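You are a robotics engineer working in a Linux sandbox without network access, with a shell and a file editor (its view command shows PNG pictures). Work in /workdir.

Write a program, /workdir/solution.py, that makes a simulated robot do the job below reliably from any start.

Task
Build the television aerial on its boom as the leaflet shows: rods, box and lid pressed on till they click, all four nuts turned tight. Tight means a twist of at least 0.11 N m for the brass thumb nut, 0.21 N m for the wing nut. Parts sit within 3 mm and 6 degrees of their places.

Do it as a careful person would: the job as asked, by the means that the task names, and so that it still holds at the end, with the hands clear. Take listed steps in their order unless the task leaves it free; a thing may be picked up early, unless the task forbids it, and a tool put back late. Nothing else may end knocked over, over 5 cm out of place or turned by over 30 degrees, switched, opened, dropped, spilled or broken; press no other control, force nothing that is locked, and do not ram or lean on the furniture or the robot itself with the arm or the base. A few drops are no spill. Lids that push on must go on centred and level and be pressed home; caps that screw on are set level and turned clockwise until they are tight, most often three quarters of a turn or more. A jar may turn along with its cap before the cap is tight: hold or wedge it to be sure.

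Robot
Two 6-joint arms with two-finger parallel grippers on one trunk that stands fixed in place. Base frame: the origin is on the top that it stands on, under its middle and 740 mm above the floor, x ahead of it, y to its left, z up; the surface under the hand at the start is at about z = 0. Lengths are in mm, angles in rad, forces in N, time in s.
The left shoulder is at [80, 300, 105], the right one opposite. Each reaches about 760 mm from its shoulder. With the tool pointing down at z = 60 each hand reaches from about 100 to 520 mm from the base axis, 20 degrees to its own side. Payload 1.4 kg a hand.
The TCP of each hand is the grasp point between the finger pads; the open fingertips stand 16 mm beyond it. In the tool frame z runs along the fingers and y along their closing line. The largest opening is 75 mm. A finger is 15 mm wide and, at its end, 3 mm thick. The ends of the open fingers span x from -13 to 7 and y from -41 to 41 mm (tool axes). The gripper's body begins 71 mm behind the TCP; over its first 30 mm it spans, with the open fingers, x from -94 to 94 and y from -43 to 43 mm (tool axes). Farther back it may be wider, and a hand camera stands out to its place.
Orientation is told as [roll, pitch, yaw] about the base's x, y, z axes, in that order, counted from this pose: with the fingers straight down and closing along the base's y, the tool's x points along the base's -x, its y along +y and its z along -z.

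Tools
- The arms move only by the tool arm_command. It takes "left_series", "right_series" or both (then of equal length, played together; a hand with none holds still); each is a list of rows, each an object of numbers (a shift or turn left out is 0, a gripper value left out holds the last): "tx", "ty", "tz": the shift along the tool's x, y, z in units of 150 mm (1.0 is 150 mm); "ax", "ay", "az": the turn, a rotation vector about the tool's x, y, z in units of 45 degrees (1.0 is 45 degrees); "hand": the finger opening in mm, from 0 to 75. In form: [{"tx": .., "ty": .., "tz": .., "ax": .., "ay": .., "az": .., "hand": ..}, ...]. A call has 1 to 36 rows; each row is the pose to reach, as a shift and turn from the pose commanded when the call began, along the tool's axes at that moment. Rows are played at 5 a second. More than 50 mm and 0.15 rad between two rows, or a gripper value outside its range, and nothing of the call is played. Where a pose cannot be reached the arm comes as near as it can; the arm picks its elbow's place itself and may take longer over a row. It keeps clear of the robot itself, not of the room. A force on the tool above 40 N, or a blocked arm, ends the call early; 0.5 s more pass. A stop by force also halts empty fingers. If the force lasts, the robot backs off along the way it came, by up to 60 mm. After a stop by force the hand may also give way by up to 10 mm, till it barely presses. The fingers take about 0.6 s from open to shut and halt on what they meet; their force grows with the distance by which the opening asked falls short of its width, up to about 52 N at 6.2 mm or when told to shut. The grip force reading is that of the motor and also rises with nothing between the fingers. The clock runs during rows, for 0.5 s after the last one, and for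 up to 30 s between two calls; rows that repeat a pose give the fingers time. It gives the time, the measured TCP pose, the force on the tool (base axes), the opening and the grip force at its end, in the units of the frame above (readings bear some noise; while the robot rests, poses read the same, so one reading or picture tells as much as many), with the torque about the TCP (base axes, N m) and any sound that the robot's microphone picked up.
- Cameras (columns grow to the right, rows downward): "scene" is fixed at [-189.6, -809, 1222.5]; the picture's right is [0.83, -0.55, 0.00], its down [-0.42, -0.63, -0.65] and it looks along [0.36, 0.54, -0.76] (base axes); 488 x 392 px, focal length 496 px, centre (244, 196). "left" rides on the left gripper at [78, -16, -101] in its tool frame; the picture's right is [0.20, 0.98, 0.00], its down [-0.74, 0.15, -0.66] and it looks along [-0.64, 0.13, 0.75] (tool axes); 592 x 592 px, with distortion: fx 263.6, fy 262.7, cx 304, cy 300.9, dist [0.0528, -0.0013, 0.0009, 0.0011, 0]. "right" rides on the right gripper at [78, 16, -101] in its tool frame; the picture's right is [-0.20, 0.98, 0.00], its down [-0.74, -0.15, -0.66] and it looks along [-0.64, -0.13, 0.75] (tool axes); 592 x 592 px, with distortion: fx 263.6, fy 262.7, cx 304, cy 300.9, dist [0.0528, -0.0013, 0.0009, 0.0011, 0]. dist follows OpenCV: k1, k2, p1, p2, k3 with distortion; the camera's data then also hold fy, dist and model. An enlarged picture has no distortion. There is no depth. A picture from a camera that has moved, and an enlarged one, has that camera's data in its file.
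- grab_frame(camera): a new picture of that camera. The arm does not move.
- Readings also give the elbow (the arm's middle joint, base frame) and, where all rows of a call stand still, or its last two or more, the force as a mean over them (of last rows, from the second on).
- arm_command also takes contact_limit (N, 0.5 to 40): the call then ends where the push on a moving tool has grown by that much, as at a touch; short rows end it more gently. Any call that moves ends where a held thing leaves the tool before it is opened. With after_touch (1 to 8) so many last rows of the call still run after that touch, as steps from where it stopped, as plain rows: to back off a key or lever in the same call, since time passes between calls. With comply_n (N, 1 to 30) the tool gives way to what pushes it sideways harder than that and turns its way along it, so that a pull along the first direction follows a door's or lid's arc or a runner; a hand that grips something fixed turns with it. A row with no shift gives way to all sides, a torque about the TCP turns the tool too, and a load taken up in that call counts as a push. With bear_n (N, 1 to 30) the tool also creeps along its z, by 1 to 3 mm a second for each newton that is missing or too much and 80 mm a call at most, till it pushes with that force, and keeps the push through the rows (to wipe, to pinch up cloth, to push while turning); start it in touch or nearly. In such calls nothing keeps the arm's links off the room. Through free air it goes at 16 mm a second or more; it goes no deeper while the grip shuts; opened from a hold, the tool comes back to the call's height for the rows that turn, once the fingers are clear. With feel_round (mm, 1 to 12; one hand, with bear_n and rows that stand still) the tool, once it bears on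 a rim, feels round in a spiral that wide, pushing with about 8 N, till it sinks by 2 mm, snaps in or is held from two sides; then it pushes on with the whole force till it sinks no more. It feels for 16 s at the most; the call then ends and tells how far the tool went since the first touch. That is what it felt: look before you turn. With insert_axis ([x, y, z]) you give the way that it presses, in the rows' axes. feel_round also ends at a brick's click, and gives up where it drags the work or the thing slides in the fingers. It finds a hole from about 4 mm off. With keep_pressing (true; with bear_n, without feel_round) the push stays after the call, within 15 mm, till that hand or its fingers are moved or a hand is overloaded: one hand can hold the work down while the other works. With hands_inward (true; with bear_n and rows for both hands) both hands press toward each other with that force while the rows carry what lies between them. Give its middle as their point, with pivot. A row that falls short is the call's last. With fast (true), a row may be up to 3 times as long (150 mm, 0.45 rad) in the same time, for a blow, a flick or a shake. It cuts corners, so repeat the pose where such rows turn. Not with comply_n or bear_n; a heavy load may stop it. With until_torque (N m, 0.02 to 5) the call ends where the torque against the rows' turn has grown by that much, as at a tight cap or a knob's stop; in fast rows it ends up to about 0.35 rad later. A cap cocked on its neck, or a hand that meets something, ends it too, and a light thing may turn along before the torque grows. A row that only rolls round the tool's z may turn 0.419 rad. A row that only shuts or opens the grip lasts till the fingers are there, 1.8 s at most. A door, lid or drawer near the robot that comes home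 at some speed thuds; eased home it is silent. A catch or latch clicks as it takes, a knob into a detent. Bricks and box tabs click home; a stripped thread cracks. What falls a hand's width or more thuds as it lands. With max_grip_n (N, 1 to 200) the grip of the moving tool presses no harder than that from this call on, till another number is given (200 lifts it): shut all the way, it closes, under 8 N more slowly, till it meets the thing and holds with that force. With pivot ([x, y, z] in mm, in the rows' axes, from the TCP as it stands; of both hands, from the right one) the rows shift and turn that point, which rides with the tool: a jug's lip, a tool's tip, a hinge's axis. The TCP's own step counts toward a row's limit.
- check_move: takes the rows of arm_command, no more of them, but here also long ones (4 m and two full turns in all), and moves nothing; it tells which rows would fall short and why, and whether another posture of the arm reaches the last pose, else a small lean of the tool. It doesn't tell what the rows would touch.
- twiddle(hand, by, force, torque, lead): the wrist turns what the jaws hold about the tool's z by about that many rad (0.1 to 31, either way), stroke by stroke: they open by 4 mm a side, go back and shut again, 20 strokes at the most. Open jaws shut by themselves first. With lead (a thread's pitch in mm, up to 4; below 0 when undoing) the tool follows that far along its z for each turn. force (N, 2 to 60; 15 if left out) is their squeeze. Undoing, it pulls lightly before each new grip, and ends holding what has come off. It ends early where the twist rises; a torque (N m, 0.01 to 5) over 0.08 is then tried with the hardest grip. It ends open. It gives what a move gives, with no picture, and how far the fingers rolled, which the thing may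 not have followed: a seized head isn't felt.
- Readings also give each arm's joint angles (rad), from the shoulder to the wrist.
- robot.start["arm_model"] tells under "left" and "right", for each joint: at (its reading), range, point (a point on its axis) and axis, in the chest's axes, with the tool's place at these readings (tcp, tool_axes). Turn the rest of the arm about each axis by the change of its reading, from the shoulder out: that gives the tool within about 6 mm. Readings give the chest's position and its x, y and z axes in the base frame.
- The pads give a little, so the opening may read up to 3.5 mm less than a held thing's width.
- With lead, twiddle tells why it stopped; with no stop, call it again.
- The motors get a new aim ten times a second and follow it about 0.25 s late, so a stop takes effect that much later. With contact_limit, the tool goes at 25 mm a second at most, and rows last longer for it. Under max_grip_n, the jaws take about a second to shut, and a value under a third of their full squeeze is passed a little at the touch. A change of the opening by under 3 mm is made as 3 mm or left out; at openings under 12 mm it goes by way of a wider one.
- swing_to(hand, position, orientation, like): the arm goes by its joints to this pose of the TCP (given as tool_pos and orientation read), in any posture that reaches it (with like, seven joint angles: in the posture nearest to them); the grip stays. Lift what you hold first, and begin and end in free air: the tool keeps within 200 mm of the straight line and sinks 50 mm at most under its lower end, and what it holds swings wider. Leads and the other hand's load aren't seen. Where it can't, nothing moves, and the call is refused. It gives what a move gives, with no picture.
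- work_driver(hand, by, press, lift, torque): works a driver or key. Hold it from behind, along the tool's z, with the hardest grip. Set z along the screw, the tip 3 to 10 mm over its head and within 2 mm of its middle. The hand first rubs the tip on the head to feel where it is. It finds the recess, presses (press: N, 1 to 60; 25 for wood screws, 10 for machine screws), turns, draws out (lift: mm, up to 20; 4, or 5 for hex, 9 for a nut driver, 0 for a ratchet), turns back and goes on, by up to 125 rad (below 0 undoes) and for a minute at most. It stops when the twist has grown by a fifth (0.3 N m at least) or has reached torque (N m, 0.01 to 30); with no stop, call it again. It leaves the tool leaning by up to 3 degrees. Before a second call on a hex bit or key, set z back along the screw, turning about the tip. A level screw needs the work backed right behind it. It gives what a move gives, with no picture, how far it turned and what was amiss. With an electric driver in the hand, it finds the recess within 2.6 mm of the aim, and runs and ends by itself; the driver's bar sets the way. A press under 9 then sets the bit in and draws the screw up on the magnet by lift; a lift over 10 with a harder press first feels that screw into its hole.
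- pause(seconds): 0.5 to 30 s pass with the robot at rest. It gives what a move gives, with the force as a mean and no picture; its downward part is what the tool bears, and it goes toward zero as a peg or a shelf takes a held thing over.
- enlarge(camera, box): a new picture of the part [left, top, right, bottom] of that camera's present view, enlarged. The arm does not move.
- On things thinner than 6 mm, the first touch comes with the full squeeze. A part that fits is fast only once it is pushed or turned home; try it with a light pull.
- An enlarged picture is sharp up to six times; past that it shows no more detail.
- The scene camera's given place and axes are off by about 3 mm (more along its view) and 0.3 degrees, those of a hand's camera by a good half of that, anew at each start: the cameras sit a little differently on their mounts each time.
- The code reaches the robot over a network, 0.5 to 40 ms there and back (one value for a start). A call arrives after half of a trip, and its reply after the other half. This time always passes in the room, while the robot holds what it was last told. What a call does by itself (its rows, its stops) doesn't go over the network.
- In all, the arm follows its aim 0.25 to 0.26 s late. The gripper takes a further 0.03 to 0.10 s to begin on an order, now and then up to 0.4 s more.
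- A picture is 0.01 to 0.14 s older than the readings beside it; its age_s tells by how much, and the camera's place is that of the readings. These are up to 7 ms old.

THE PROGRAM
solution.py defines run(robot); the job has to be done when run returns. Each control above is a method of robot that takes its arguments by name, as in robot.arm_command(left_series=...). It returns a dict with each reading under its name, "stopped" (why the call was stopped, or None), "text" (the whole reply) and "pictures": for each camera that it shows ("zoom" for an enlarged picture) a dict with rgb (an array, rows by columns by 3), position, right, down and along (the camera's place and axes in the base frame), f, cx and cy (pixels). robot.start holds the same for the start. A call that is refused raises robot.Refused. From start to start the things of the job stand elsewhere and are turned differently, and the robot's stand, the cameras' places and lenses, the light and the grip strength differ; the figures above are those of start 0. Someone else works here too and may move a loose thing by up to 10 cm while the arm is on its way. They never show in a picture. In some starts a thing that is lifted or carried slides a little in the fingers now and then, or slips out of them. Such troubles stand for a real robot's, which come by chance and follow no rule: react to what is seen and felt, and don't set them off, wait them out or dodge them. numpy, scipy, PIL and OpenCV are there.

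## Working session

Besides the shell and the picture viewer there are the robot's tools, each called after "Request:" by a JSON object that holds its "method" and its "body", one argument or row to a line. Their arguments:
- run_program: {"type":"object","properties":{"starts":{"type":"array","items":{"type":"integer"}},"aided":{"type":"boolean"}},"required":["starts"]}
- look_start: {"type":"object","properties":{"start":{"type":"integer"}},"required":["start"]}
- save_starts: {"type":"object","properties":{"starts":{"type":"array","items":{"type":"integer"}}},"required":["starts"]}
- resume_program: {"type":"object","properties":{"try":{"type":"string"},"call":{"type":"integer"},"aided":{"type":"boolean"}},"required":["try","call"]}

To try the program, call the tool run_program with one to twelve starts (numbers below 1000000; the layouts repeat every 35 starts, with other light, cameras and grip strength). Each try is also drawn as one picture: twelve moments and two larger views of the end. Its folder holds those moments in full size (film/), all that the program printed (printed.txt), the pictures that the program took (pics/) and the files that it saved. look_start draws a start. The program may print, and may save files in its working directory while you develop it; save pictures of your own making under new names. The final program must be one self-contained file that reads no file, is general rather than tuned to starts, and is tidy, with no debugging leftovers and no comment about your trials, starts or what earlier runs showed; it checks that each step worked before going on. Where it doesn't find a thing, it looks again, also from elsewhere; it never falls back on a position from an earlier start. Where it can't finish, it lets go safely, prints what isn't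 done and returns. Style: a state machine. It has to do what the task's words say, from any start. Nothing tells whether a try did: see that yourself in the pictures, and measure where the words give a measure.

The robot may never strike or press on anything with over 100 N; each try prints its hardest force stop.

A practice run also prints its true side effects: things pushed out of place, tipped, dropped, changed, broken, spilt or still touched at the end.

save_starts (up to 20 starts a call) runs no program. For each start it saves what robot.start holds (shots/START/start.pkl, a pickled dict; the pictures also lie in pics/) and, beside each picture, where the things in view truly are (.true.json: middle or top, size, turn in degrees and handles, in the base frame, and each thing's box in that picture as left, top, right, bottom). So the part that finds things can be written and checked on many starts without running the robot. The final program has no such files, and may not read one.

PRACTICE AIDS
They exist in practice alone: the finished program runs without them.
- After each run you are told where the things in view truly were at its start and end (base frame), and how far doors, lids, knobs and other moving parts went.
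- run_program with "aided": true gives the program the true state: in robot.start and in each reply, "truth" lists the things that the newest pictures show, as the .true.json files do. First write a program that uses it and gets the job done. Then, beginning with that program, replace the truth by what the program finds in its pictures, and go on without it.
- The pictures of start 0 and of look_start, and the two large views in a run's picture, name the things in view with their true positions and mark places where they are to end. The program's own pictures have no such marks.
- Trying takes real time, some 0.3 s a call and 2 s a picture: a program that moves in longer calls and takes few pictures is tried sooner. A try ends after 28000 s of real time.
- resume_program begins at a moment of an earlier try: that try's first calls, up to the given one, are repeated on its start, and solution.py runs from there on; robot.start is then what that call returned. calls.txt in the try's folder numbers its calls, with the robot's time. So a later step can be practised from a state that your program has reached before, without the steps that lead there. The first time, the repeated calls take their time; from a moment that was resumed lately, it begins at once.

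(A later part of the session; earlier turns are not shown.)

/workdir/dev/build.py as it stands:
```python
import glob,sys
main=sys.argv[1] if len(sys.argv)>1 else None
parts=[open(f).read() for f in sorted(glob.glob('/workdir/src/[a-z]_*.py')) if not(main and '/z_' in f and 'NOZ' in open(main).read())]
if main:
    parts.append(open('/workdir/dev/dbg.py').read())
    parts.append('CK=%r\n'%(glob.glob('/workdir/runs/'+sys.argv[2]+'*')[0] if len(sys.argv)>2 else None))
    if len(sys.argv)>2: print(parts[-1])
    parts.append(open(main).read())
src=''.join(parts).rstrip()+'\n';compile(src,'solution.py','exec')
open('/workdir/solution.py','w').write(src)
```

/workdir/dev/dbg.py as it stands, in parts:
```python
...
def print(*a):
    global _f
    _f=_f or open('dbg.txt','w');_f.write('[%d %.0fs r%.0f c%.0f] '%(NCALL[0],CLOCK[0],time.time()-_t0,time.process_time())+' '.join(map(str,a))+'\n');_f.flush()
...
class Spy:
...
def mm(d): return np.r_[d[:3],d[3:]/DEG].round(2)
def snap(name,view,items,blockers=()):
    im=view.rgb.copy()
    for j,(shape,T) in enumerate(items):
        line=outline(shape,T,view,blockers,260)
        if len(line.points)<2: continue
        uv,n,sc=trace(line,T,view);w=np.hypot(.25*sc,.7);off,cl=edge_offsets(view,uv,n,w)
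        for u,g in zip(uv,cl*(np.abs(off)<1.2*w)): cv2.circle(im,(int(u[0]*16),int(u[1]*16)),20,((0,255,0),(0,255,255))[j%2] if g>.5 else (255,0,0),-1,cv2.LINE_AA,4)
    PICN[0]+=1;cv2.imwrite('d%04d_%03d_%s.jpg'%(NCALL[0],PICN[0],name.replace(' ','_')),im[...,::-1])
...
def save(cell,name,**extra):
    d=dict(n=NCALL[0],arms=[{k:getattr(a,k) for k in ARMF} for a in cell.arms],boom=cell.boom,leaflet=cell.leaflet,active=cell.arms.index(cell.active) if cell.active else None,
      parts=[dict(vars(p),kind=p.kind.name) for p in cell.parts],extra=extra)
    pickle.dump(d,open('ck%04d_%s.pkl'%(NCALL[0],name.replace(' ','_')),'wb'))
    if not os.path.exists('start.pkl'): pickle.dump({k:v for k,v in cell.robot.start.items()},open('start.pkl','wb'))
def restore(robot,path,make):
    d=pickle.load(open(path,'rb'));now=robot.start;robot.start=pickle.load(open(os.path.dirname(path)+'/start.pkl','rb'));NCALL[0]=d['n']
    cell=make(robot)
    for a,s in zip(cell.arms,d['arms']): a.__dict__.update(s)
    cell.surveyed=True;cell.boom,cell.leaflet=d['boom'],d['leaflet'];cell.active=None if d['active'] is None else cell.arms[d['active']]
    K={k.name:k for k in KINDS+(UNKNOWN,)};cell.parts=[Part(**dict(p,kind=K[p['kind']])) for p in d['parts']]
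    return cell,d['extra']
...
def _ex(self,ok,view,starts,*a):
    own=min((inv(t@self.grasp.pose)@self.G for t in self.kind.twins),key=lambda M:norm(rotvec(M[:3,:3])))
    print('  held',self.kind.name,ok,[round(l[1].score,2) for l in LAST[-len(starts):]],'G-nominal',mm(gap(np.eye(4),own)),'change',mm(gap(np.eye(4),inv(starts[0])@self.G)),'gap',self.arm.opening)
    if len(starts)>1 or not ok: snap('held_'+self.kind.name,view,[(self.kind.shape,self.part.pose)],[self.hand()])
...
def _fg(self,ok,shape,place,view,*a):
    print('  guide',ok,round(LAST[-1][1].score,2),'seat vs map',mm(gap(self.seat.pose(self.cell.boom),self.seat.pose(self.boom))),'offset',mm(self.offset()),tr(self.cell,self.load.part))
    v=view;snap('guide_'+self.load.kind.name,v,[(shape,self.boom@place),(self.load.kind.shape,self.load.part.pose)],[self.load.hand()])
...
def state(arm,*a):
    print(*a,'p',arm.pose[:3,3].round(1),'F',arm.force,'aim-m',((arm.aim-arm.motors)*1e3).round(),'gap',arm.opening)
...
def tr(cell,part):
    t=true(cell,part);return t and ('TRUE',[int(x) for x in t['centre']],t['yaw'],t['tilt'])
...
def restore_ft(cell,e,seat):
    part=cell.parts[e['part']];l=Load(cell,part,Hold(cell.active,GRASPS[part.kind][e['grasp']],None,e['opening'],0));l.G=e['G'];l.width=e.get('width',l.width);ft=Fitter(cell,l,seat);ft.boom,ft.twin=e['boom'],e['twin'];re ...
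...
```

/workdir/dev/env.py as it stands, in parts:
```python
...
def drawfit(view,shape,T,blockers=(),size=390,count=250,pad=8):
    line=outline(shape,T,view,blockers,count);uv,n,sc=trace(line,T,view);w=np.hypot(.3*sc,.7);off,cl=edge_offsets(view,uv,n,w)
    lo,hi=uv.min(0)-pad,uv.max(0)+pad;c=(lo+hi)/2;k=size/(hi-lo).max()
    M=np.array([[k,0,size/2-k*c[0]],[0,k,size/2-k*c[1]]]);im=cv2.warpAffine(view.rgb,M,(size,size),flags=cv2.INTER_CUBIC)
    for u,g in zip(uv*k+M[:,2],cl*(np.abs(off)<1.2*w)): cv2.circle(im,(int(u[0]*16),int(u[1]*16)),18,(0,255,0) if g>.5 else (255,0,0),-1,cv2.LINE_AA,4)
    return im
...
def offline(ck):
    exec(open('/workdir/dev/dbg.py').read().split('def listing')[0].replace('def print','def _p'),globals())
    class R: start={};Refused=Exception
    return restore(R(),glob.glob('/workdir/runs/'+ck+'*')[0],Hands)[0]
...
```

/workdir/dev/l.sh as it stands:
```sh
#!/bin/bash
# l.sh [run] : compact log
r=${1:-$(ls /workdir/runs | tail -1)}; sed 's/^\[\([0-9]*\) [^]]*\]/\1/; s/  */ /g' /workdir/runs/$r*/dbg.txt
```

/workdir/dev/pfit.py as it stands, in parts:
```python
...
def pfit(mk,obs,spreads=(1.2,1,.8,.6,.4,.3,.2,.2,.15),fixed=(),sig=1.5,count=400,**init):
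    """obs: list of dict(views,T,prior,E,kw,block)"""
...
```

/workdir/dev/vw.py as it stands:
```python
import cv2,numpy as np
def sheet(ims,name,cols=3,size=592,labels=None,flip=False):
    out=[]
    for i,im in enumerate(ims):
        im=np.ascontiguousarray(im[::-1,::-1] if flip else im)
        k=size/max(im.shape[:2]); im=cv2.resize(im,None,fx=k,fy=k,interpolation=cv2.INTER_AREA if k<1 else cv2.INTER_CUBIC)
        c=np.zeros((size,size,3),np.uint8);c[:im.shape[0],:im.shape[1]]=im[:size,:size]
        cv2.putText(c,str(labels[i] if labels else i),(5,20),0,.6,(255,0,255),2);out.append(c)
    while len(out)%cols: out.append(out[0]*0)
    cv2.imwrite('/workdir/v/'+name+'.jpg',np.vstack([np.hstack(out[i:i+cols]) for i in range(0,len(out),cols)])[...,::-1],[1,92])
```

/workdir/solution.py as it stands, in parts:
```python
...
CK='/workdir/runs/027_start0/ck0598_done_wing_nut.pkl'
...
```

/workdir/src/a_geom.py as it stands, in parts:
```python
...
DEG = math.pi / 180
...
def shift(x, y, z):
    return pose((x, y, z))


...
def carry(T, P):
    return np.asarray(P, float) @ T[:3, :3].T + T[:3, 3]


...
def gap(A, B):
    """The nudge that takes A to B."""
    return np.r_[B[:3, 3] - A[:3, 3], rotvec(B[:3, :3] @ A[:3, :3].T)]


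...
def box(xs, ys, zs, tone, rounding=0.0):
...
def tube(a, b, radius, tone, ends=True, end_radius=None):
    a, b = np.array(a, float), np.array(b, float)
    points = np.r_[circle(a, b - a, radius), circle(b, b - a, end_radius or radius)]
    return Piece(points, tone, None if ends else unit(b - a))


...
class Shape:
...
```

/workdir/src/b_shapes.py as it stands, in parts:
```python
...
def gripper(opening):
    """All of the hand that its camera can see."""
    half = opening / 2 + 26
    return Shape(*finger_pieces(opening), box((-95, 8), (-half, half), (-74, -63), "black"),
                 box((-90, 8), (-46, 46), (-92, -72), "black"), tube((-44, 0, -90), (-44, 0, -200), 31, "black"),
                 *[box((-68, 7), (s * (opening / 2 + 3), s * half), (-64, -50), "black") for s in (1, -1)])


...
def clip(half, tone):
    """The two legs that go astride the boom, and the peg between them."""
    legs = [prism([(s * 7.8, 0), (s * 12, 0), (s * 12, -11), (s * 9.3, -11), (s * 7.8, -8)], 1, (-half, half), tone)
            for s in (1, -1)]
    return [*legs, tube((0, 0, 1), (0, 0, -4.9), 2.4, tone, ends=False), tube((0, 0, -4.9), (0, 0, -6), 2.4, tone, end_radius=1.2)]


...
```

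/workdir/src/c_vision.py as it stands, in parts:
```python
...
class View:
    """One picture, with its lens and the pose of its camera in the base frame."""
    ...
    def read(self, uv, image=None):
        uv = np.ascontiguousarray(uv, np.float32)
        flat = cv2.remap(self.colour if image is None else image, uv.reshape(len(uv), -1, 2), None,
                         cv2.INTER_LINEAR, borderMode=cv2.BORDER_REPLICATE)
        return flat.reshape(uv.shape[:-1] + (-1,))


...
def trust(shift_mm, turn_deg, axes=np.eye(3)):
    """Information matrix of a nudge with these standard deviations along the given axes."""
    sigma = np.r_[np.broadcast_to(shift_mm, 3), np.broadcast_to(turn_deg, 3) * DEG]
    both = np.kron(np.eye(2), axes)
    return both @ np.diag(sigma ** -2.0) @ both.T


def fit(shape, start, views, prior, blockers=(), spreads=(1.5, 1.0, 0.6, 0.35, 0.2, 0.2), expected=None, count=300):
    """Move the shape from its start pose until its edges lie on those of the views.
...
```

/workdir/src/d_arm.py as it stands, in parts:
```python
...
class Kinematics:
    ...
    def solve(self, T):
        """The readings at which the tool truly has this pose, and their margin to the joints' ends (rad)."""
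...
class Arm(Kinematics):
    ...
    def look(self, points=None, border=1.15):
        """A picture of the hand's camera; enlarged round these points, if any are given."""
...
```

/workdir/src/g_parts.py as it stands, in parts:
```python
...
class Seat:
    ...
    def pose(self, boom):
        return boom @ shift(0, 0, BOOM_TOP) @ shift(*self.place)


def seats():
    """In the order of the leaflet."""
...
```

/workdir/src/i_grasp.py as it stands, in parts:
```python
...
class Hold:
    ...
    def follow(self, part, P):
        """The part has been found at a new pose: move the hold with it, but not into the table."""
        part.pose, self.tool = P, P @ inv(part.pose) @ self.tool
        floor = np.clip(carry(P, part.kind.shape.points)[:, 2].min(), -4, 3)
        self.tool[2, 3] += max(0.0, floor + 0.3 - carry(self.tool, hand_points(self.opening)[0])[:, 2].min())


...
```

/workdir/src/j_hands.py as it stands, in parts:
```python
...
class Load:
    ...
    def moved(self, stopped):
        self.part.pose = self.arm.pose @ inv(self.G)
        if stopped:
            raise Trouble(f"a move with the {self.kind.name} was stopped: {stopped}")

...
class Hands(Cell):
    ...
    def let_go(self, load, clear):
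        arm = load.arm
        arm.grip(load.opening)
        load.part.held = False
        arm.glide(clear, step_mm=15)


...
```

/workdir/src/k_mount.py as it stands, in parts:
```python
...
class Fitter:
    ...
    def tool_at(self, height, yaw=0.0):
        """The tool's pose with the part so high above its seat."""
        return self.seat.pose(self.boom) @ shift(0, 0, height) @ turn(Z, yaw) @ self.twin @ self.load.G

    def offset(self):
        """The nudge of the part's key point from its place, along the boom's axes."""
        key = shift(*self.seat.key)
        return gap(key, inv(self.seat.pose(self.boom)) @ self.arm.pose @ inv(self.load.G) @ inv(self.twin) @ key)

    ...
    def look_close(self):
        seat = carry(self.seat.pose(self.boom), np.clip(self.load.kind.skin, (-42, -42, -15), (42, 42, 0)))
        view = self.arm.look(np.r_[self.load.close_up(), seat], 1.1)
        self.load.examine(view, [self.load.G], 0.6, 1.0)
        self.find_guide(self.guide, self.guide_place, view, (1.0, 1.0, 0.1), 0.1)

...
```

Request:
{"method": "resume_program", "body": {
  "try": "027_start0",
  "call": 598,
  "aided": true
}}

```text
start 0: the program ran to its end; ended at 1264 s after 114 calls; force stops 0; side effects: yagi box is still touched; picture: runs/030_start0/film.png
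truly, at the start (base frame, mm): folded dipole middle [476.0, 504.0, 11.0], turned -149.0 degrees; matching board middle [478.0, 52.0, 7.0], turned -87.0 degrees; mast clamp block middle [227.0, 440.0, 11.0], turned 176.0 degrees; mast clamp strap middle [687.0, 407.0, 8.0], turned 54.0 degrees; short aerial rod middle [195.0, -409.0, 8.0], turned 138.0 degrees; short aerial rod middle [196.0, -222.0, 8.0], turned -12.0 degrees; short aerial rod middle [444.0, -271.0, 8.0], turned 22.0 degrees; short aerial rod middle [582.0, -336.0, 8.0], turned 149.0 degrees; short aerial rod middle [331.0, -394.0, 8.0], turned 36.0 degrees; short aerial rod middle [587.0, -437.0, 8.0], turned -104.0 degrees; short aerial rod middle [184.0, 0.0, 8.0], turned -176.0 degrees; short aerial rod middle [416.0, -127.0, 8.0], turned -11.0 degrees; long reflector rod middle [160.0, 204.0, 8.0], turned -6.0 degrees; junction box base middle [457.0, 291.0, 19.0], turned -83.0 degrees; brass thumb nut middle [484.0, -77.0, 9.0], turned 167.0 degrees; junction box lid middle [494.0, 162.0, 18.0], turned 69.0 degrees
truly, at the end (base frame, mm): folded dipole middle [476.0, 504.0, 11.0], turned -149.0 degrees; matching board middle [478.0, 52.0, 7.0], turned -87.0 degrees; mast clamp block middle [330.0, 258.0, 42.0], turned 90.0 degrees; mast clamp strap middle [330.0, 258.0, 61.0], turned -90.0 degrees; short aerial rod middle [444.0, -271.0, 8.0], turned 22.0 degrees; short aerial rod middle [582.0, -336.0, 8.0], turned 149.0 degrees; short aerial rod middle [331.0, -394.0, 8.0], turned 36.0 degrees; short aerial rod middle [587.0, -437.0, 8.0], turned -104.0 degrees; short aerial rod middle [184.0, 0.0, 8.0], turned -176.0 degrees; short aerial rod middle [416.0, -127.0, 8.0], turned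 -11.0 degrees; long reflector rod middle [160.0, 204.0, 8.0], turned -6.0 degrees; junction box base middle [330.0, 112.0, 40.0], turned -90.0 degrees; brass thumb nut middle [258.0, -124.0, 9.0], turned -39.0 degrees; brass thumb nut middle [484.0, -77.0, 9.0], turned 167.0 degrees; junction box lid middle [494.0, 162.0, 18.0], turned 69.0 degrees; wing nut middle [330.0, 283.0, 68.0], turned 166.0 degrees
```

```bash
cd /workdir && dev/l.sh | cut -c1-190 | sed 's/G-nominal/G/; s/seat vs map/map/'
```

```text
598 PLAN box base [464. 291. 15.] left w 43 cost 0.35 tool z [-0.01 -0. -1. ] mounts True
601 refind box base 0.71 moved [ 3.64 -3.47 -0.5 0.05 0.07 -0.51] vs rest [-1.68 -0.12 0.69]
601 hold.follow [ 3.64 -3.47 -0.5 0.05 0.07 -0.51] floor -1.8 score 
603 hold.follow [-0.31 3.38 0.12 0.39 0.62 0.56] floor -1.9 score 0.76
617 settled [ 0.59 -0.84 1.22] -> [-0.72 -0.44 -1.75 -0.39 0.09 0.12] calls 13 F [-1.4 0.2 -0.9]
620 held box base True [0.76, 0.75] G [ 0.59 -0.06 1.01 0.56 0.17 0.04] change [ 0.1 -0.06 -0.8 0.56 0.09 0.04] gap 41.6
620 dest [250. 390. 11.] tilt 0
624 set down p [250.1 390.6 79.2] F [1. 0.7 0.6] aim-m [-2. -0. -4. 6. -1. -6.] gap 56.6
624 PLAN box base [250. 390. 16.] left w 43 cost 0.00 tool z [ 0. 0. -1.] mounts True
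626 refind box base 0.73 moved [-0.25 0.4 0.37 0.39 -0. -0.28] vs rest [ 0.37 0.39 -0.01]
626 hold.follow [-0.25 0.4 0.37 0.39 -0. -0.28] floor 0.3 score 0.75
628 hold.follow [-0.19 -0.32 0.71 -0.25 1.03 0.32] floor 0.8 score 0.77
629 settled [-0.45 -0.95 -0.4 ] -> [-0.45 -0.95 -0.4 -0.15 0.2 0.22] calls 0 F [-0.6 -0.1 0.1]
632 held box base True [0.79, 0.82] G [ 0.37 -0.08 0.66 0.47 -0.13 -0.2 ] change [ 0.37 -0.08 0.17 0.47 -0.22 -0.2 ] gap 41.6
632 dest [250. 390. 11.] tilt 0
636 set down p [249.2 390.2 80.8] F [-0.2 -1.3 0.7] aim-m [ 2. 4. -3. 1. -1. 3.] gap 56.6
636 PLAN box base [250. 390. 16.] left w 43 cost 0.00 tool z [ 0. 0. -1.] mounts True
638 refind box base 0.73 moved [ 0.18 1.72 0.54 0.29 -0.06 0.68] vs rest [ 0.54 0.29 -0.06]
638 hold.follow [ 0.18 1.72 0.54 0.29 -0.06 0.68] floor 0.4 score 0.82
640 hold.follow [ 0.2 -1.3 0.68 0.08 1.12 -0.23] floor 0.9 score 0.79
648 settled [-1.03 -0.26 -0.76] -> [ 0.35 0.21 0.69 0.22 -0.49 0.09] calls 7 F [-1. -0.7 -0.1]
651 held box base True [0.76, 0.77] G [-0.87 -0.27 -1.07 -0.47 -0.82 0.14] change [-0.54 -0.27 -0.38 -0.47 -0.32 0.14] gap 41.4
654 held box base True [0.66] G [-1.28 -0.22 -0.93 -0.51 -1.07 0.06] change [-0.4 0.04 0.15 -0.03 -0.26 -0.08] gap 41.4
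654 guide True 0.83 map [1.3 1.03 0.33 0.29 0.65 0.25] offset [-4.22 -2.37 27.21 -0.18 -0.34 -0.13] ('TRUE', [325, 110, 68], -90.0, 1)
656 held box base True [0.8] G [-1.06 -0.32 -0.79 -0.66 -1.05 0.17] change [ 0.23 -0.1 0.14 -0.15 0.02 0.11] gap 41.4
656 guide True 0.78 map [-1.27 1.01 0.35 0.38 0.71 0.03] offset [ 0.77 -0.08 13.39 -0.23 -0.1 0.09] ('TRUE', [330, 114, 53], -90.0, 1)
661 steer True [0. 0.] -> [-0.17 1.28 13.09 0.05 0.17 0.15]
662 held box base True [0.8] G [-1.03 -0.33 -0.76 -0.79 -1.1 0.09] change [ 0.03 -0.01 0.02 -0.14 -0.05 -0.08] gap 41.4
662 guide True 0.89 map [-0.7 0.98 0.38 0.47 0.76 -0.13] offset [-0.75 1.29 13.07 -0.17 0.17 0.23] ('TRUE', [328, 115, 54], -90.0, 1)
666 steer True [0. 0.] -> [ 0.99 -0.37 12.89 -0.76 -0.08 0.34]
667 held box base True [0.79] G [-1.1 -0.34 -0.69 -0.86 -1.15 0.05] change [-0.07 -0. 0.07 -0.07 -0.05 -0.04] gap 41.4
667 guide True 0.85 map [-0.35 0.96 0.41 0.47 0.74 -0.12] offset [ 0.57 -0.36 12.92 -0.83 -0. 0.3 ] ('TRUE', [330, 113, 53], -90.0, 1)
670 steer True [0. 0.] -> [ 0.06 -0.06 14.02 -0.75 0.14 0.3 ]
671 held box base True [0.8] G [-1.05 -0.35 -0.74 -0.8 -1.14 0.09] change [ 0.05 -0.01 -0.05 0.06 0.01 0.04] gap 41.4
671 guide True 0.8 map [ 0.15 0.93 0.44 0.48 0.73 -0.13] offset [-0.39 0. 13.93 -0.7 0.14 0.34] ('TRUE', [329, 113, 54], -90.0, 1)
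672 dip 6 -> [-1.11 0.42 9.46 -0.29 0.83 0.35] p [339.6 112.5 57.1] F [ 0.8 -0.7 2.2] aim-m [-1. 13. 0. -0. 1. 1.] gap 41.4
673 held box base True [0.8] G [-1.02 -0.27 -0.75 -0.47 -1.07 0.13] change [ 0.03 0.08 -0.01 0.33 0.07 0.03] gap 41.4
673 guide True 0.9 map [-0.11 0.93 0.44 0.47 0.75 -0.11] offset [-0.81 0.43 9.45 0.04 0.74 0.36] ('TRUE', [328, 113, 50], -90.0, 0)
674 dip 14 -> [-0.15 0.05 12.6 -0.29 0.17 0.36] p [340.2 112.2 60.3] F [ 1.3 -0.3 0.1] aim-m [-1. -3. -2. 2. 1. 1.] gap 41.4
675 held box base True [0.83] G [-1. -0.29 -0.8 -0.57 -0.99 0.08] change [ 0.02 -0.02 -0.05 -0.1 0.08 -0.05] gap 41.4
675 guide True 0.82 map [ 0.21 0.91 0.46 0.48 0.74 -0.1 ] offset [-0.43 0.06 12.52 -0.39 0.1 0.3 ] ('TRUE', [329, 113, 53], -90.0, 1)
676 dip 6 -> [-0.95 0.36 9.32 -0.1 0.59 0.3 ] p [339.7 112.5 57.1] F [ 2.1 -2.1 3.9] aim-m [-1. 12. -0. -0. 1. 1.] gap 41.4
677 held box base True [0.81] G [-1.03 -0.26 -0.72 -0.55 -1.06 0.11] change [-0.03 0.02 0.08 0.02 -0.07 0.03] gap 41.4
677 guide True 0.94 map [ 0.24 0.91 0.46 0.48 0.76 -0.08] offset [-1.04 0.34 9.41 -0.08 0.64 0.31] ('TRUE', [328, 114, 50], -90.0, 0)
678 dip 14 -> [-1.19 0.43 12.61 -0.34 0.2 0.31] p [339.5 112.6 60.3] F [-0.9 1.5 -0.5] aim-m [-1. -2. -3. -0. 1. 1.] gap 41.4
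679 held box base True [0.81] G [-1.01 -0.27 -0.78 -0.51 -1.01 0.09] change [ 0.02 -0.01 -0.06 0.04 0.05 -0.02] gap 41.4
679 guide True 0.9 map [-0.05 0.9 0.48 0.49 0.8 -0.09] offset [-0.88 0.47 12.54 -0.31 0.11 0.31] ('TRUE', [328, 113, 53], -90.0, 1)
679 steer False [-0.9 -0. ] -> [-0.88 0.47 12.54 -0.31 0.11 0.31]
680 dip 6 -> [-1.4 0.77 9.35 -0.02 0.61 0.31] p [339.1 112.9 57.1] F [-1.8 1.1 1.6] aim-m [-1. 12. -0. -0. 1. 1.] gap 41.4
681 held box base True [0.8] G [-1.02 -0.29 -0.77 -0.52 -0.98 0.12] change [-0.01 -0.02 0.01 -0.01 0.03 0.03] gap 41.4
681 guide True 0.95 map [ 0.01 0.9 0.47 0.49 0.82 -0.08] offset [-1.47 0.78 9.36 -0.04 0.56 0.32] ('TRUE', [328, 114, 50], -90.0, 0)
682 dip 14 -> [-1.25 0.65 12.09 -0.3 0.12 0.32] p [339.2 112.8 59.8] F [ 0.9 0.2 -0.3] aim-m [-1. -5. -2. 1. 1. 1.] gap 41.4
683 held box base True [0.81] G [-1.02 -0.22 -0.8 -0.31 -0.95 0.15] change [-0. 0.07 -0.03 0.2 0.03 0.03] gap 41.4
683 guide True 0.91 map [-0.17 0.9 0.47 0.5 0.83 -0.08] offset [-1.06 0.64 12.06 -0.11 0.07 0.36] ('TRUE', [328, 114, 53], -90.0, 1)
689 steer True [0.9 0. ] -> [ 3.32 -1.91 14.04 -0.86 -1.21 0.35]
690 held box base True [0.82] G [-0.98 -0.28 -0.84 -0.59 -0.93 0.05] change [ 0.04 -0.06 -0.04 -0.28 0.02 -0.1 ] gap 41.4
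690 guide True 0.87 map [-0.11 0.83 0.55 0.53 0.82 -0.11] offset [ 3.32 -1.84 13.92 -1.16 -1.21 0.28] ('TRUE', [332, 111, 54], -90.0, 2)
695 steer True [0.9 0. ] -> [-0.95 1.42 14.6 -0.56 -0.18 0.39]
696 held box base True [0.81] G [-0.97 -0.28 -0.86 -0.48 -0.94 0.1 ] change [ 0.01 0.01 -0.03 0.12 -0.01 0.05] gap 41.4
696 guide True 0.91 map [ 0.37 0.82 0.56 0.5 0.84 -0.03] offset [-1.43 1.45 14.55 -0.41 -0.2 0.36] ('TRUE', [328, 114, 55], -90.0, 1)
699 steer True [0.9 0. ] -> [ 1.22 -0.09 14.15 -0.75 -0.79 0.36]
700 held box base True [0.81] G [-0.99 -0.27 -0.88 -0.46 -0.93 0.11] change [-0.02 0. -0.01 0.01 0.01 0.01] gap 41.4
700 guide True 0.82 map [ 0.43 0.79 0.6 0.5 0.84 -0.01] offset [ 1.15 -0.06 14.1 -0.74 -0.8 0.36] ('TRUE', [330, 112, 54], -90.0, 1)
701 dip 6 -> [ 0.83 0.12 6.57 -0.2 0.14 0.36] p [341.6 112.2 54.5] F [ 1.4 -0.7 0.4] aim-m [ 0. 4. -0. 4. 1. 1.] gap 41.4
702 held box base True [0.82] G [-1.03 -0.26 -0.72 -0.53 -1.08 0.08] change [-0.03 0.01 0.15 -0.07 -0.14 -0.03] gap 41.4
702 guide True 0.94 map [0.57 0.79 0.59 0.49 0.83 0.04] offset [ 0.61 0.09 6.73 -0.25 0.3 0.28] ('TRUE', [330, 113, 47], -90.0, 0)
703 push 2 p [341.7 112.3 49. ] F [-0.4 -0.1 -0.3] aim-m [ 0. 5. -5. 4. 3. -1.] gap 41.4
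704 held box base True [0.81] G [-1.02 -0.26 -0.73 -0.55 -1.08 0.07] change [ 0. 0. -0. -0.02 -0. -0.01] gap 41.4
704 guide True 0.93 map [0.51 0.78 0.61 0.43 0.82 0.16] offset [ 0.94 0.27 1.18 0.07 -0.19 -0.03] ('TRUE', [330, 113, 41], -90.0, 1)
705 push 4 p [342.3 111.9 48.1] F [-0.1 -1. 5.4] aim-m [ -1. 16. 14. -20. 4. 2.] gap 41.4
706 held box base True [0.8] G [-1.04 -0.32 -0.61 -0.74 -1.21 0.04] change [-0.02 -0.06 0.12 -0.19 -0.13 -0.03] gap 41.4
706 guide True 0.91 map [1.42 0.77 0.63 0.43 0.79 0.18] offset [ 0.72 -0.12 0.38 -0.22 -0.22 -0.12] ('TRUE', [330, 112, 40], -90.0, 1)
707 push 6 p [342.4 112.2 47.4] F [-0.5 -0.6 5.6] aim-m [ -1. 26. 14. -31. 11. 1.] gap 41.4
708 held box base True [0.8] G [-1.07 -0.26 -0.51 -0.79 -1.27 -0.04] change [-0.03 0.06 0.1 -0.05 -0.06 -0.07] gap 41.4
708 guide True 0.95 map [1.1 0.78 0.62 0.46 0.75 0.15] offset [ 1.06 0.07 -0.19 -0.15 -0.08 -0.01] ('TRUE', [330, 112, 40], -90.0, 1)
709 push 8 p [342.1 111.7 47.2] F [-0.2 0.5 9.7] aim-m [ -0. 33. 21. -39. 16. 2.] gap 41.4
710 held box base True [0.78] G [-1.06 -0.3 -0.52 -0.75 -1.32 0.03] change [ 0.01 -0.04 -0.01 0.05 -0.06 0.06] gap 41.4
710 guide True 0.94 map [0.76 0.78 0.62 0.54 0.72 0.02] offset [ 1.08 -0.32 -0.38 -0.17 -0.08 0.12] ('TRUE', [330, 112, 40], -90.0, 1)
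711 push 11 p [342.2 111.7 46.7] F [ 0.1 -0.8 12.3] aim-m [ 1. 43. 29. -53. 24. 0.] gap 41.4
712 held box base True [0.75] G [-1.05 -0.28 -0.52 -0.74 -1.36 0.02] change [ 0.01 0.02 0. 0.01 -0.03 -0.01] gap 41.4
712 guide True 0.95 map [ 0.64 0.8 0.59 0.56 0.68 -0. ] offset [ 1.31 -0.43 -0.88 -0.21 -0.05 0.14] ('TRUE', [330, 112, 40], -90.0, 1)
```

```bash
cd /workdir && export OMP_NUM_THREADS=1 OPENBLAS_NUM_THREADS=1 && ls runs/030_start0/*.pkl; ls runs/030_start0/pics | tail -2; cat runs/030_start0/pics/$(ls runs/030_start0/pics | grep json | tail -1) | head -c 600; cat >> dev/env.py <<'E'

def picview(run,k=-1,pat='*'):
    f=sorted(glob.glob('/workdir/runs/'+run+'*/pics/'+pat+'.png'))[k];d=json.load(open(f[:-3]+'json'));d['rgb']=cv2.imread(f)[...,::-1];return View(d)
E
cat > dev/t41.py <<'E'
exec(open('/workdir/dev/env.py').read());exec(open('/workdir/dev/pfit.py').read())
cell=offline('030_start0/ck0712');arm=cell.active;part=[p for p in cell.parts if p.held][0]
def mk(L=38.5,W=21.5,r=.5,l=34.7,w=17.4,h=9.,R=1.2,sx=22.,sh=27.,sr=1.8):
    items=[box((-L,L),(-W,W),(0,3),"yellow",r),box((-l,l),(-w,w),(0.5,h),"yellow",R)]
    for s in (1,-1):
        items+=[tube((s*sx,0,8),(s*sx,0,sh-1),sr,"brass",ends=False),tube((s*sx,0,sh-1),(s*sx,0,sh),sr,"brass",end_radius=1.1)]
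    return Shape(*items,*clip(15,'yellow'))
hand=[(gripper(42),arm.pose)];ims=[]
for k in (-1,-8,-14):
  v=picview('030',k);v.pose=arm.pose@arm.mount
  for kw in (dict(r=0.),dict(r=.4),dict(r=.8),dict(r=.8,R=2.,l=35.,w=18.)):
    S=mk(**kw);f=fit(S,part.pose,[v],trust(3,2),hand,spreads=(1,.8,.6,.4,.3,.2,.2,.15),count=400);print(k,kw,round(f.score,2),np.r_[gap(part.pose,f.pose)[:3],gap(part.pose,f.pose)[3:]/DEG])
    if k==-8: ims.append(drawfit(v,S,f.pose,hand,size=780,count=300))
sheet([ims[0],ims[2]],'a',2,780)
E
python dev/t41.py
```

```text
runs/030_start0/ck0651_held.pkl
runs/030_start0/ck0712_pushed.pkl
runs/030_start0/start.pkl
774_zoom.json
774_zoom.png
{"position": [260.2, 103.8, 153.3], "right": [-0.1945, 0.9806, 0.0216], "down": [0.7682, 0.1387, 0.6251], "along": [0.6099, 0.1382, -0.7802], "f": 957.1, "cx": 260.6, "cy": 467.8, "age_s": 0.02}-1 {'r': 0.0} 0.71 [ 0.16  0.06 -0.28  0.47 -0.24  0.14]
-1 {'r': 0.4} 0.72 [-0.19  0.03  0.15  0.28 -0.06  0.04]
-1 {'r': 0.8} 0.71 [-0.39  0.04  0.37  0.33 -0.03  0.03]
-1 {'r': 0.8, 'R': 2.0, 'l': 35.0, 'w': 18.0} 0.77 [-0.25  0.07  0.2   0.41 -0.41  0.03]
-8 {'r': 0.0} 0.7 [ 0.16  0.05 -0.26  0.1  -0.33  0.04]
-8 {'r': 0.4} 0.71 [-0.15  0.05  0.1   0.26 -0.19  0.07]
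-8 {'r': 0.8} 0.69 [-0.35  0.05  0.31  0.34 -0.19  0.08]
-8 {'r': 0.8, 'R': 2.0, 'l': 35.0, 'w': 18.0} 0.79 [-0.12  0.09 -0.01  0.43 -0.67  0.07]
-14 {'r': 0.0} 0.7 [ 0.1   0.02 -0.19  0.02 -0.26  0.04]
-14 {'r': 0.4} 0.73 [-0.13  0.06  0.03  0.26 -0.27  0.07]
-14 {'r': 0.8} 0.69 [-0.38  0.05  0.33  0.32 -0.16  0.1 ]
-14 {'r': 0.8, 'R': 2.0, 'l': 35.0, 'w': 18.0} 0.77 [-0.15  0.09  0.01  0.4  -0.65  0.08]
```

View /workdir/v/a.jpg

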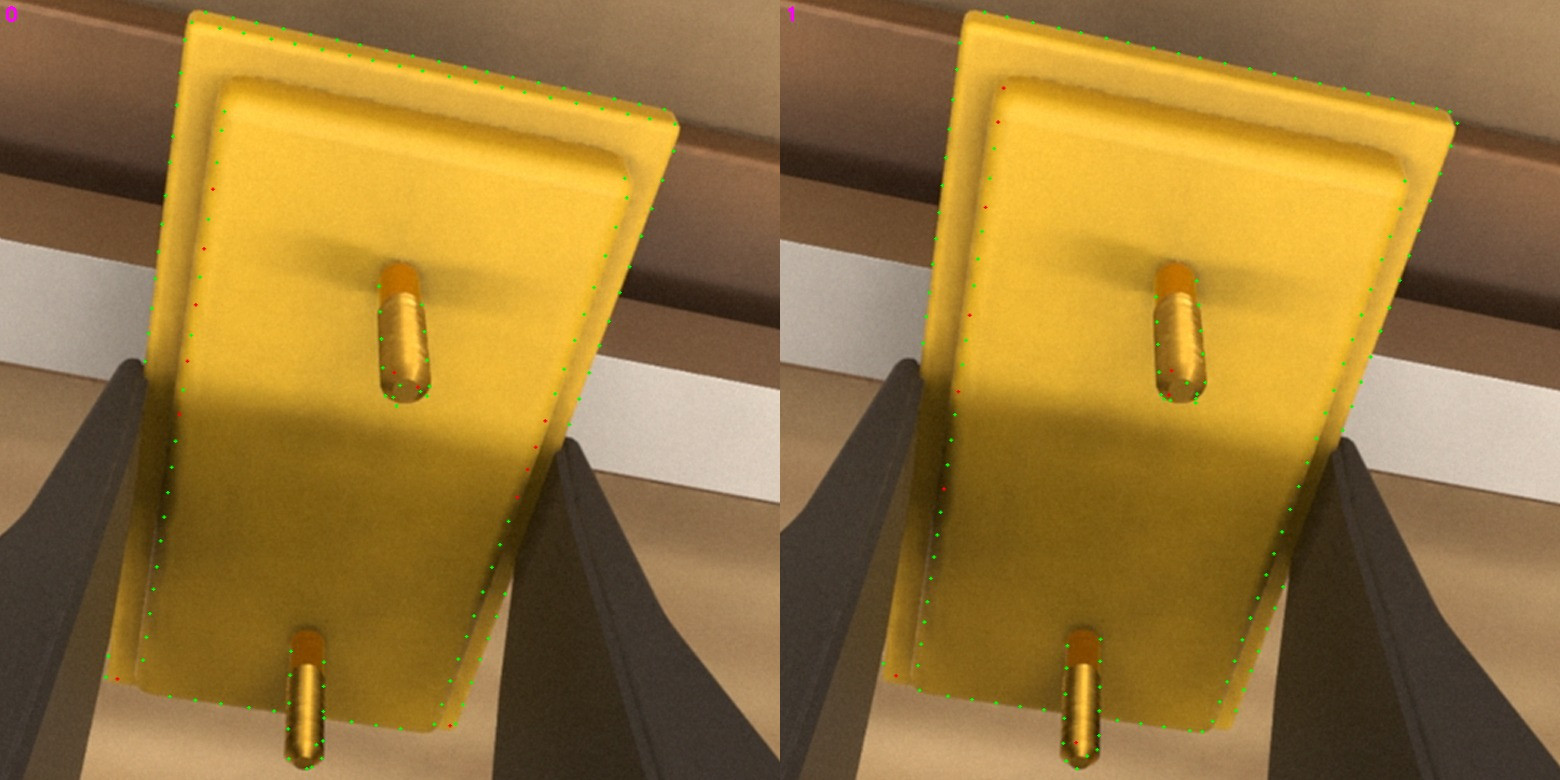

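```bash
cd /workdir && cat > dev/m11.py <<'E'
# NOZ
def run(robot):
    robot=Spy(robot);cell,e=restore(robot,CK,Hands);S=seats();n=sum(p.mounted for p in cell.parts);seat=S[n]
    ft=restore_ft(cell,e,seat);arm=ft.arm
    for force in (14,17,20,23,26,29,32,35):
        q=arm.solve(ft.tool_at(ft.height-.5))[0];st=arm.follow([q,q],push=-force*Z);ft.load.moved(None);state(arm,'push',force,mm(ft.offset()))
        if st or 'click' in arm.reply['text']: print(arm.reply['text'][-700:]);break
    q=arm.q;arm.follow([q,q],push=np.outer((force/2,2),-Z));ft.load.moved(None);state(arm,'rel');ft.look_close()
    cell.let_go(ft.load,shift(0,0,45)@arm.pose);part=ft.load.part;part.mounted=True;part.pose=seat.pose(cell.boom);snap('done',arm.look(carry(seat.pose(ft.boom),seat.kind.skin),1.5),[]);print(tr(cell,part));save(cell,'done')
E
python dev/build.py dev/m11.py 030_start0/ck0712
```

```text
CK='/workdir/runs/030_start0/ck0712_pushed.pkl'
```

Request:
{"method": "resume_program", "body": {
  "try": "030_start0",
  "call": 712,
  "aided": true
}}

```text
start 0: the program ran to its end; ended at 1280 s after 13 calls; force stops 0; side effects: none; picture: runs/031_start0/film.png
truly, at the start (base frame, mm): folded dipole middle [476.0, 504.0, 11.0], turned -149.0 degrees; matching board middle [478.0, 52.0, 7.0], turned -87.0 degrees; mast clamp block middle [227.0, 440.0, 11.0], turned 176.0 degrees; mast clamp strap middle [687.0, 407.0, 8.0], turned 54.0 degrees; short aerial rod middle [195.0, -409.0, 8.0], turned 138.0 degrees; short aerial rod middle [196.0, -222.0, 8.0], turned -12.0 degrees; short aerial rod middle [444.0, -271.0, 8.0], turned 22.0 degrees; short aerial rod middle [582.0, -336.0, 8.0], turned 149.0 degrees; short aerial rod middle [331.0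, -394.0, 8.0], turned 36.0 degrees; short aerial rod middle [587.0, -437.0, 8.0], turned -104.0 degrees; short aerial rod middle [184.0, 0.0, 8.0], turned -176.0 degrees; short aerial rod middle [416.0, -127.0, 8.0], turned -11.0 degrees; long reflector rod middle [160.0, 204.0, 8.0], turned -6.0 degrees; junction box base middle [457.0, 291.0, 19.0], turned -83.0 degrees; brass thumb nut middle [484.0, -77.0, 9.0], turned 167.0 degrees; junction box lid middle [494.0, 162.0, 18.0], turned 69.0 degrees
truly, at the end (base frame, mm): folded dipole middle [476.0, 504.0, 11.0], turned -149.0 degrees; matching board middle [478.0, 52.0, 7.0], turned -87.0 degrees; mast clamp block middle [330.0, 258.0, 42.0], turned 90.0 degrees; mast clamp strap middle [330.0, 258.0, 61.0], turned -90.0 degrees; short aerial rod middle [444.0, -271.0, 8.0], turned 22.0 degrees; short aerial rod middle [582.0, -336.0, 8.0], turned 149.0 degrees; short aerial rod middle [331.0, -394.0, 8.0], turned 36.0 degrees; short aerial rod middle [587.0, -437.0, 8.0], turned -104.0 degrees; short aerial rod middle [184.0, 0.0, 8.0], turned -176.0 degrees; short aerial rod middle [416.0, -127.0, 8.0], turned -11.0 degrees; long reflector rod middle [160.0, 204.0, 8.0], turned -6.0 degrees; junction box base middle [330.0, 112.0, 39.0], turned -90.0 degrees; brass thumb nut middle [258.0, -124.0, 9.0], turned -39.0 degrees; junction box lid middle [494.0, 162.0, 18.0], turned 69.0 degrees; wing nut middle [330.0, 283.0, 68.0], turned 166.0 degrees; wing nut middle [330.0, 231.0, 68.0], turned 157.0 degrees
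```

```bash
cd /workdir && dev/l.sh | cut -c1-230 | sed 's/G-nominal/G/; s/seat vs map/map/'
```

```text
713 push 14 [ 1.49 -0.09 -0.95 -0.01 -0.16 0.08] p [342.3 112. 46.6] F [ 0.5 -0.2 13.9] aim-m [ 1. 55. 39. -71. 31. 0.] gap 41.4
714 ! arm_command None {'heard': 'snap'}
714 push 17 [ 0.96 -0.15 -1.62 -0.07 -0.06 0.08] p [341.8 111.9 46. ] F [-4.9 2.7 15.4] aim-m [ 2. 66. 44. -84. 42. 2.] gap 41.4
715 push 20 [ 1.08 -0.22 -2.15 -0.1 -0.11 0.08] p [341.9 111.9 45.4] F [-2.3 1.7 17.7] aim-m [ -0. 78. 51. -98. 47. 2.] gap 41.4
716 push 23 [ 0.98 -0.17 -2.64 -0.1 -0.11 0.08] p [341.8 111.9 44.9] F [ 0.8 0.2 23.1] aim-m [ -0. 89. 58. -114. 54. 2.] gap 41.4
717 push 26 [ 0.98 -0.17 -2.64 -0.1 -0.11 0.08] p [341.8 111.9 44.9] F [-2.7 1.8 25.8] aim-m [ -2. 101. 66. -131. 61. 2.] gap 41.4
718 push 29 [-0.45 0.67 -4.02 -0.02 0.03 0.08] p [340.4 112.8 43.6] F [ 0. 0.5 28.3] aim-m [ -0. 114. 65. -142. 68. 2.] gap 41.4
719 push 32 [-0.98 0.98 -6.58 0.22 0.43 0.08] p [339.9 113. 41. ] F [-0.1 -0.5 31.3] aim-m [ 2. 118. 75. -161. 75. 3.] gap 41.4
720 push 35 [-0.87 0.91 -7.05 0.07 0.18 0.08] p [340. 113. 40.6] F [-1. 0.2 36.3] aim-m [ -2. 136. 83. -180. 82. 3.] gap 41.4
721 rel p [341.3 111.1 45.7] F [-0.59 0.25 4.04] aim-m [ -0. 21. 11. -13. 12. 3.] gap 41.4
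722 held box base True [0.84] G [-0.71 -0.13 -0.7 -0.1 -2.27 0.02] change [ 0.33 0.15 -0.19 0.63 -0.91 -0.01] gap 41.4
722 guide True 0.93 map [-0.18 0.83 0.57 0.58 0.63 -0.03] offset [ 1.51 -1.14 -2.05 -0.08 0.5 0.03] ('TRUE', [330, 112, 39], -90.0, 0)
725 ('TRUE', [330, 112, 39], -90.0, 0)
```

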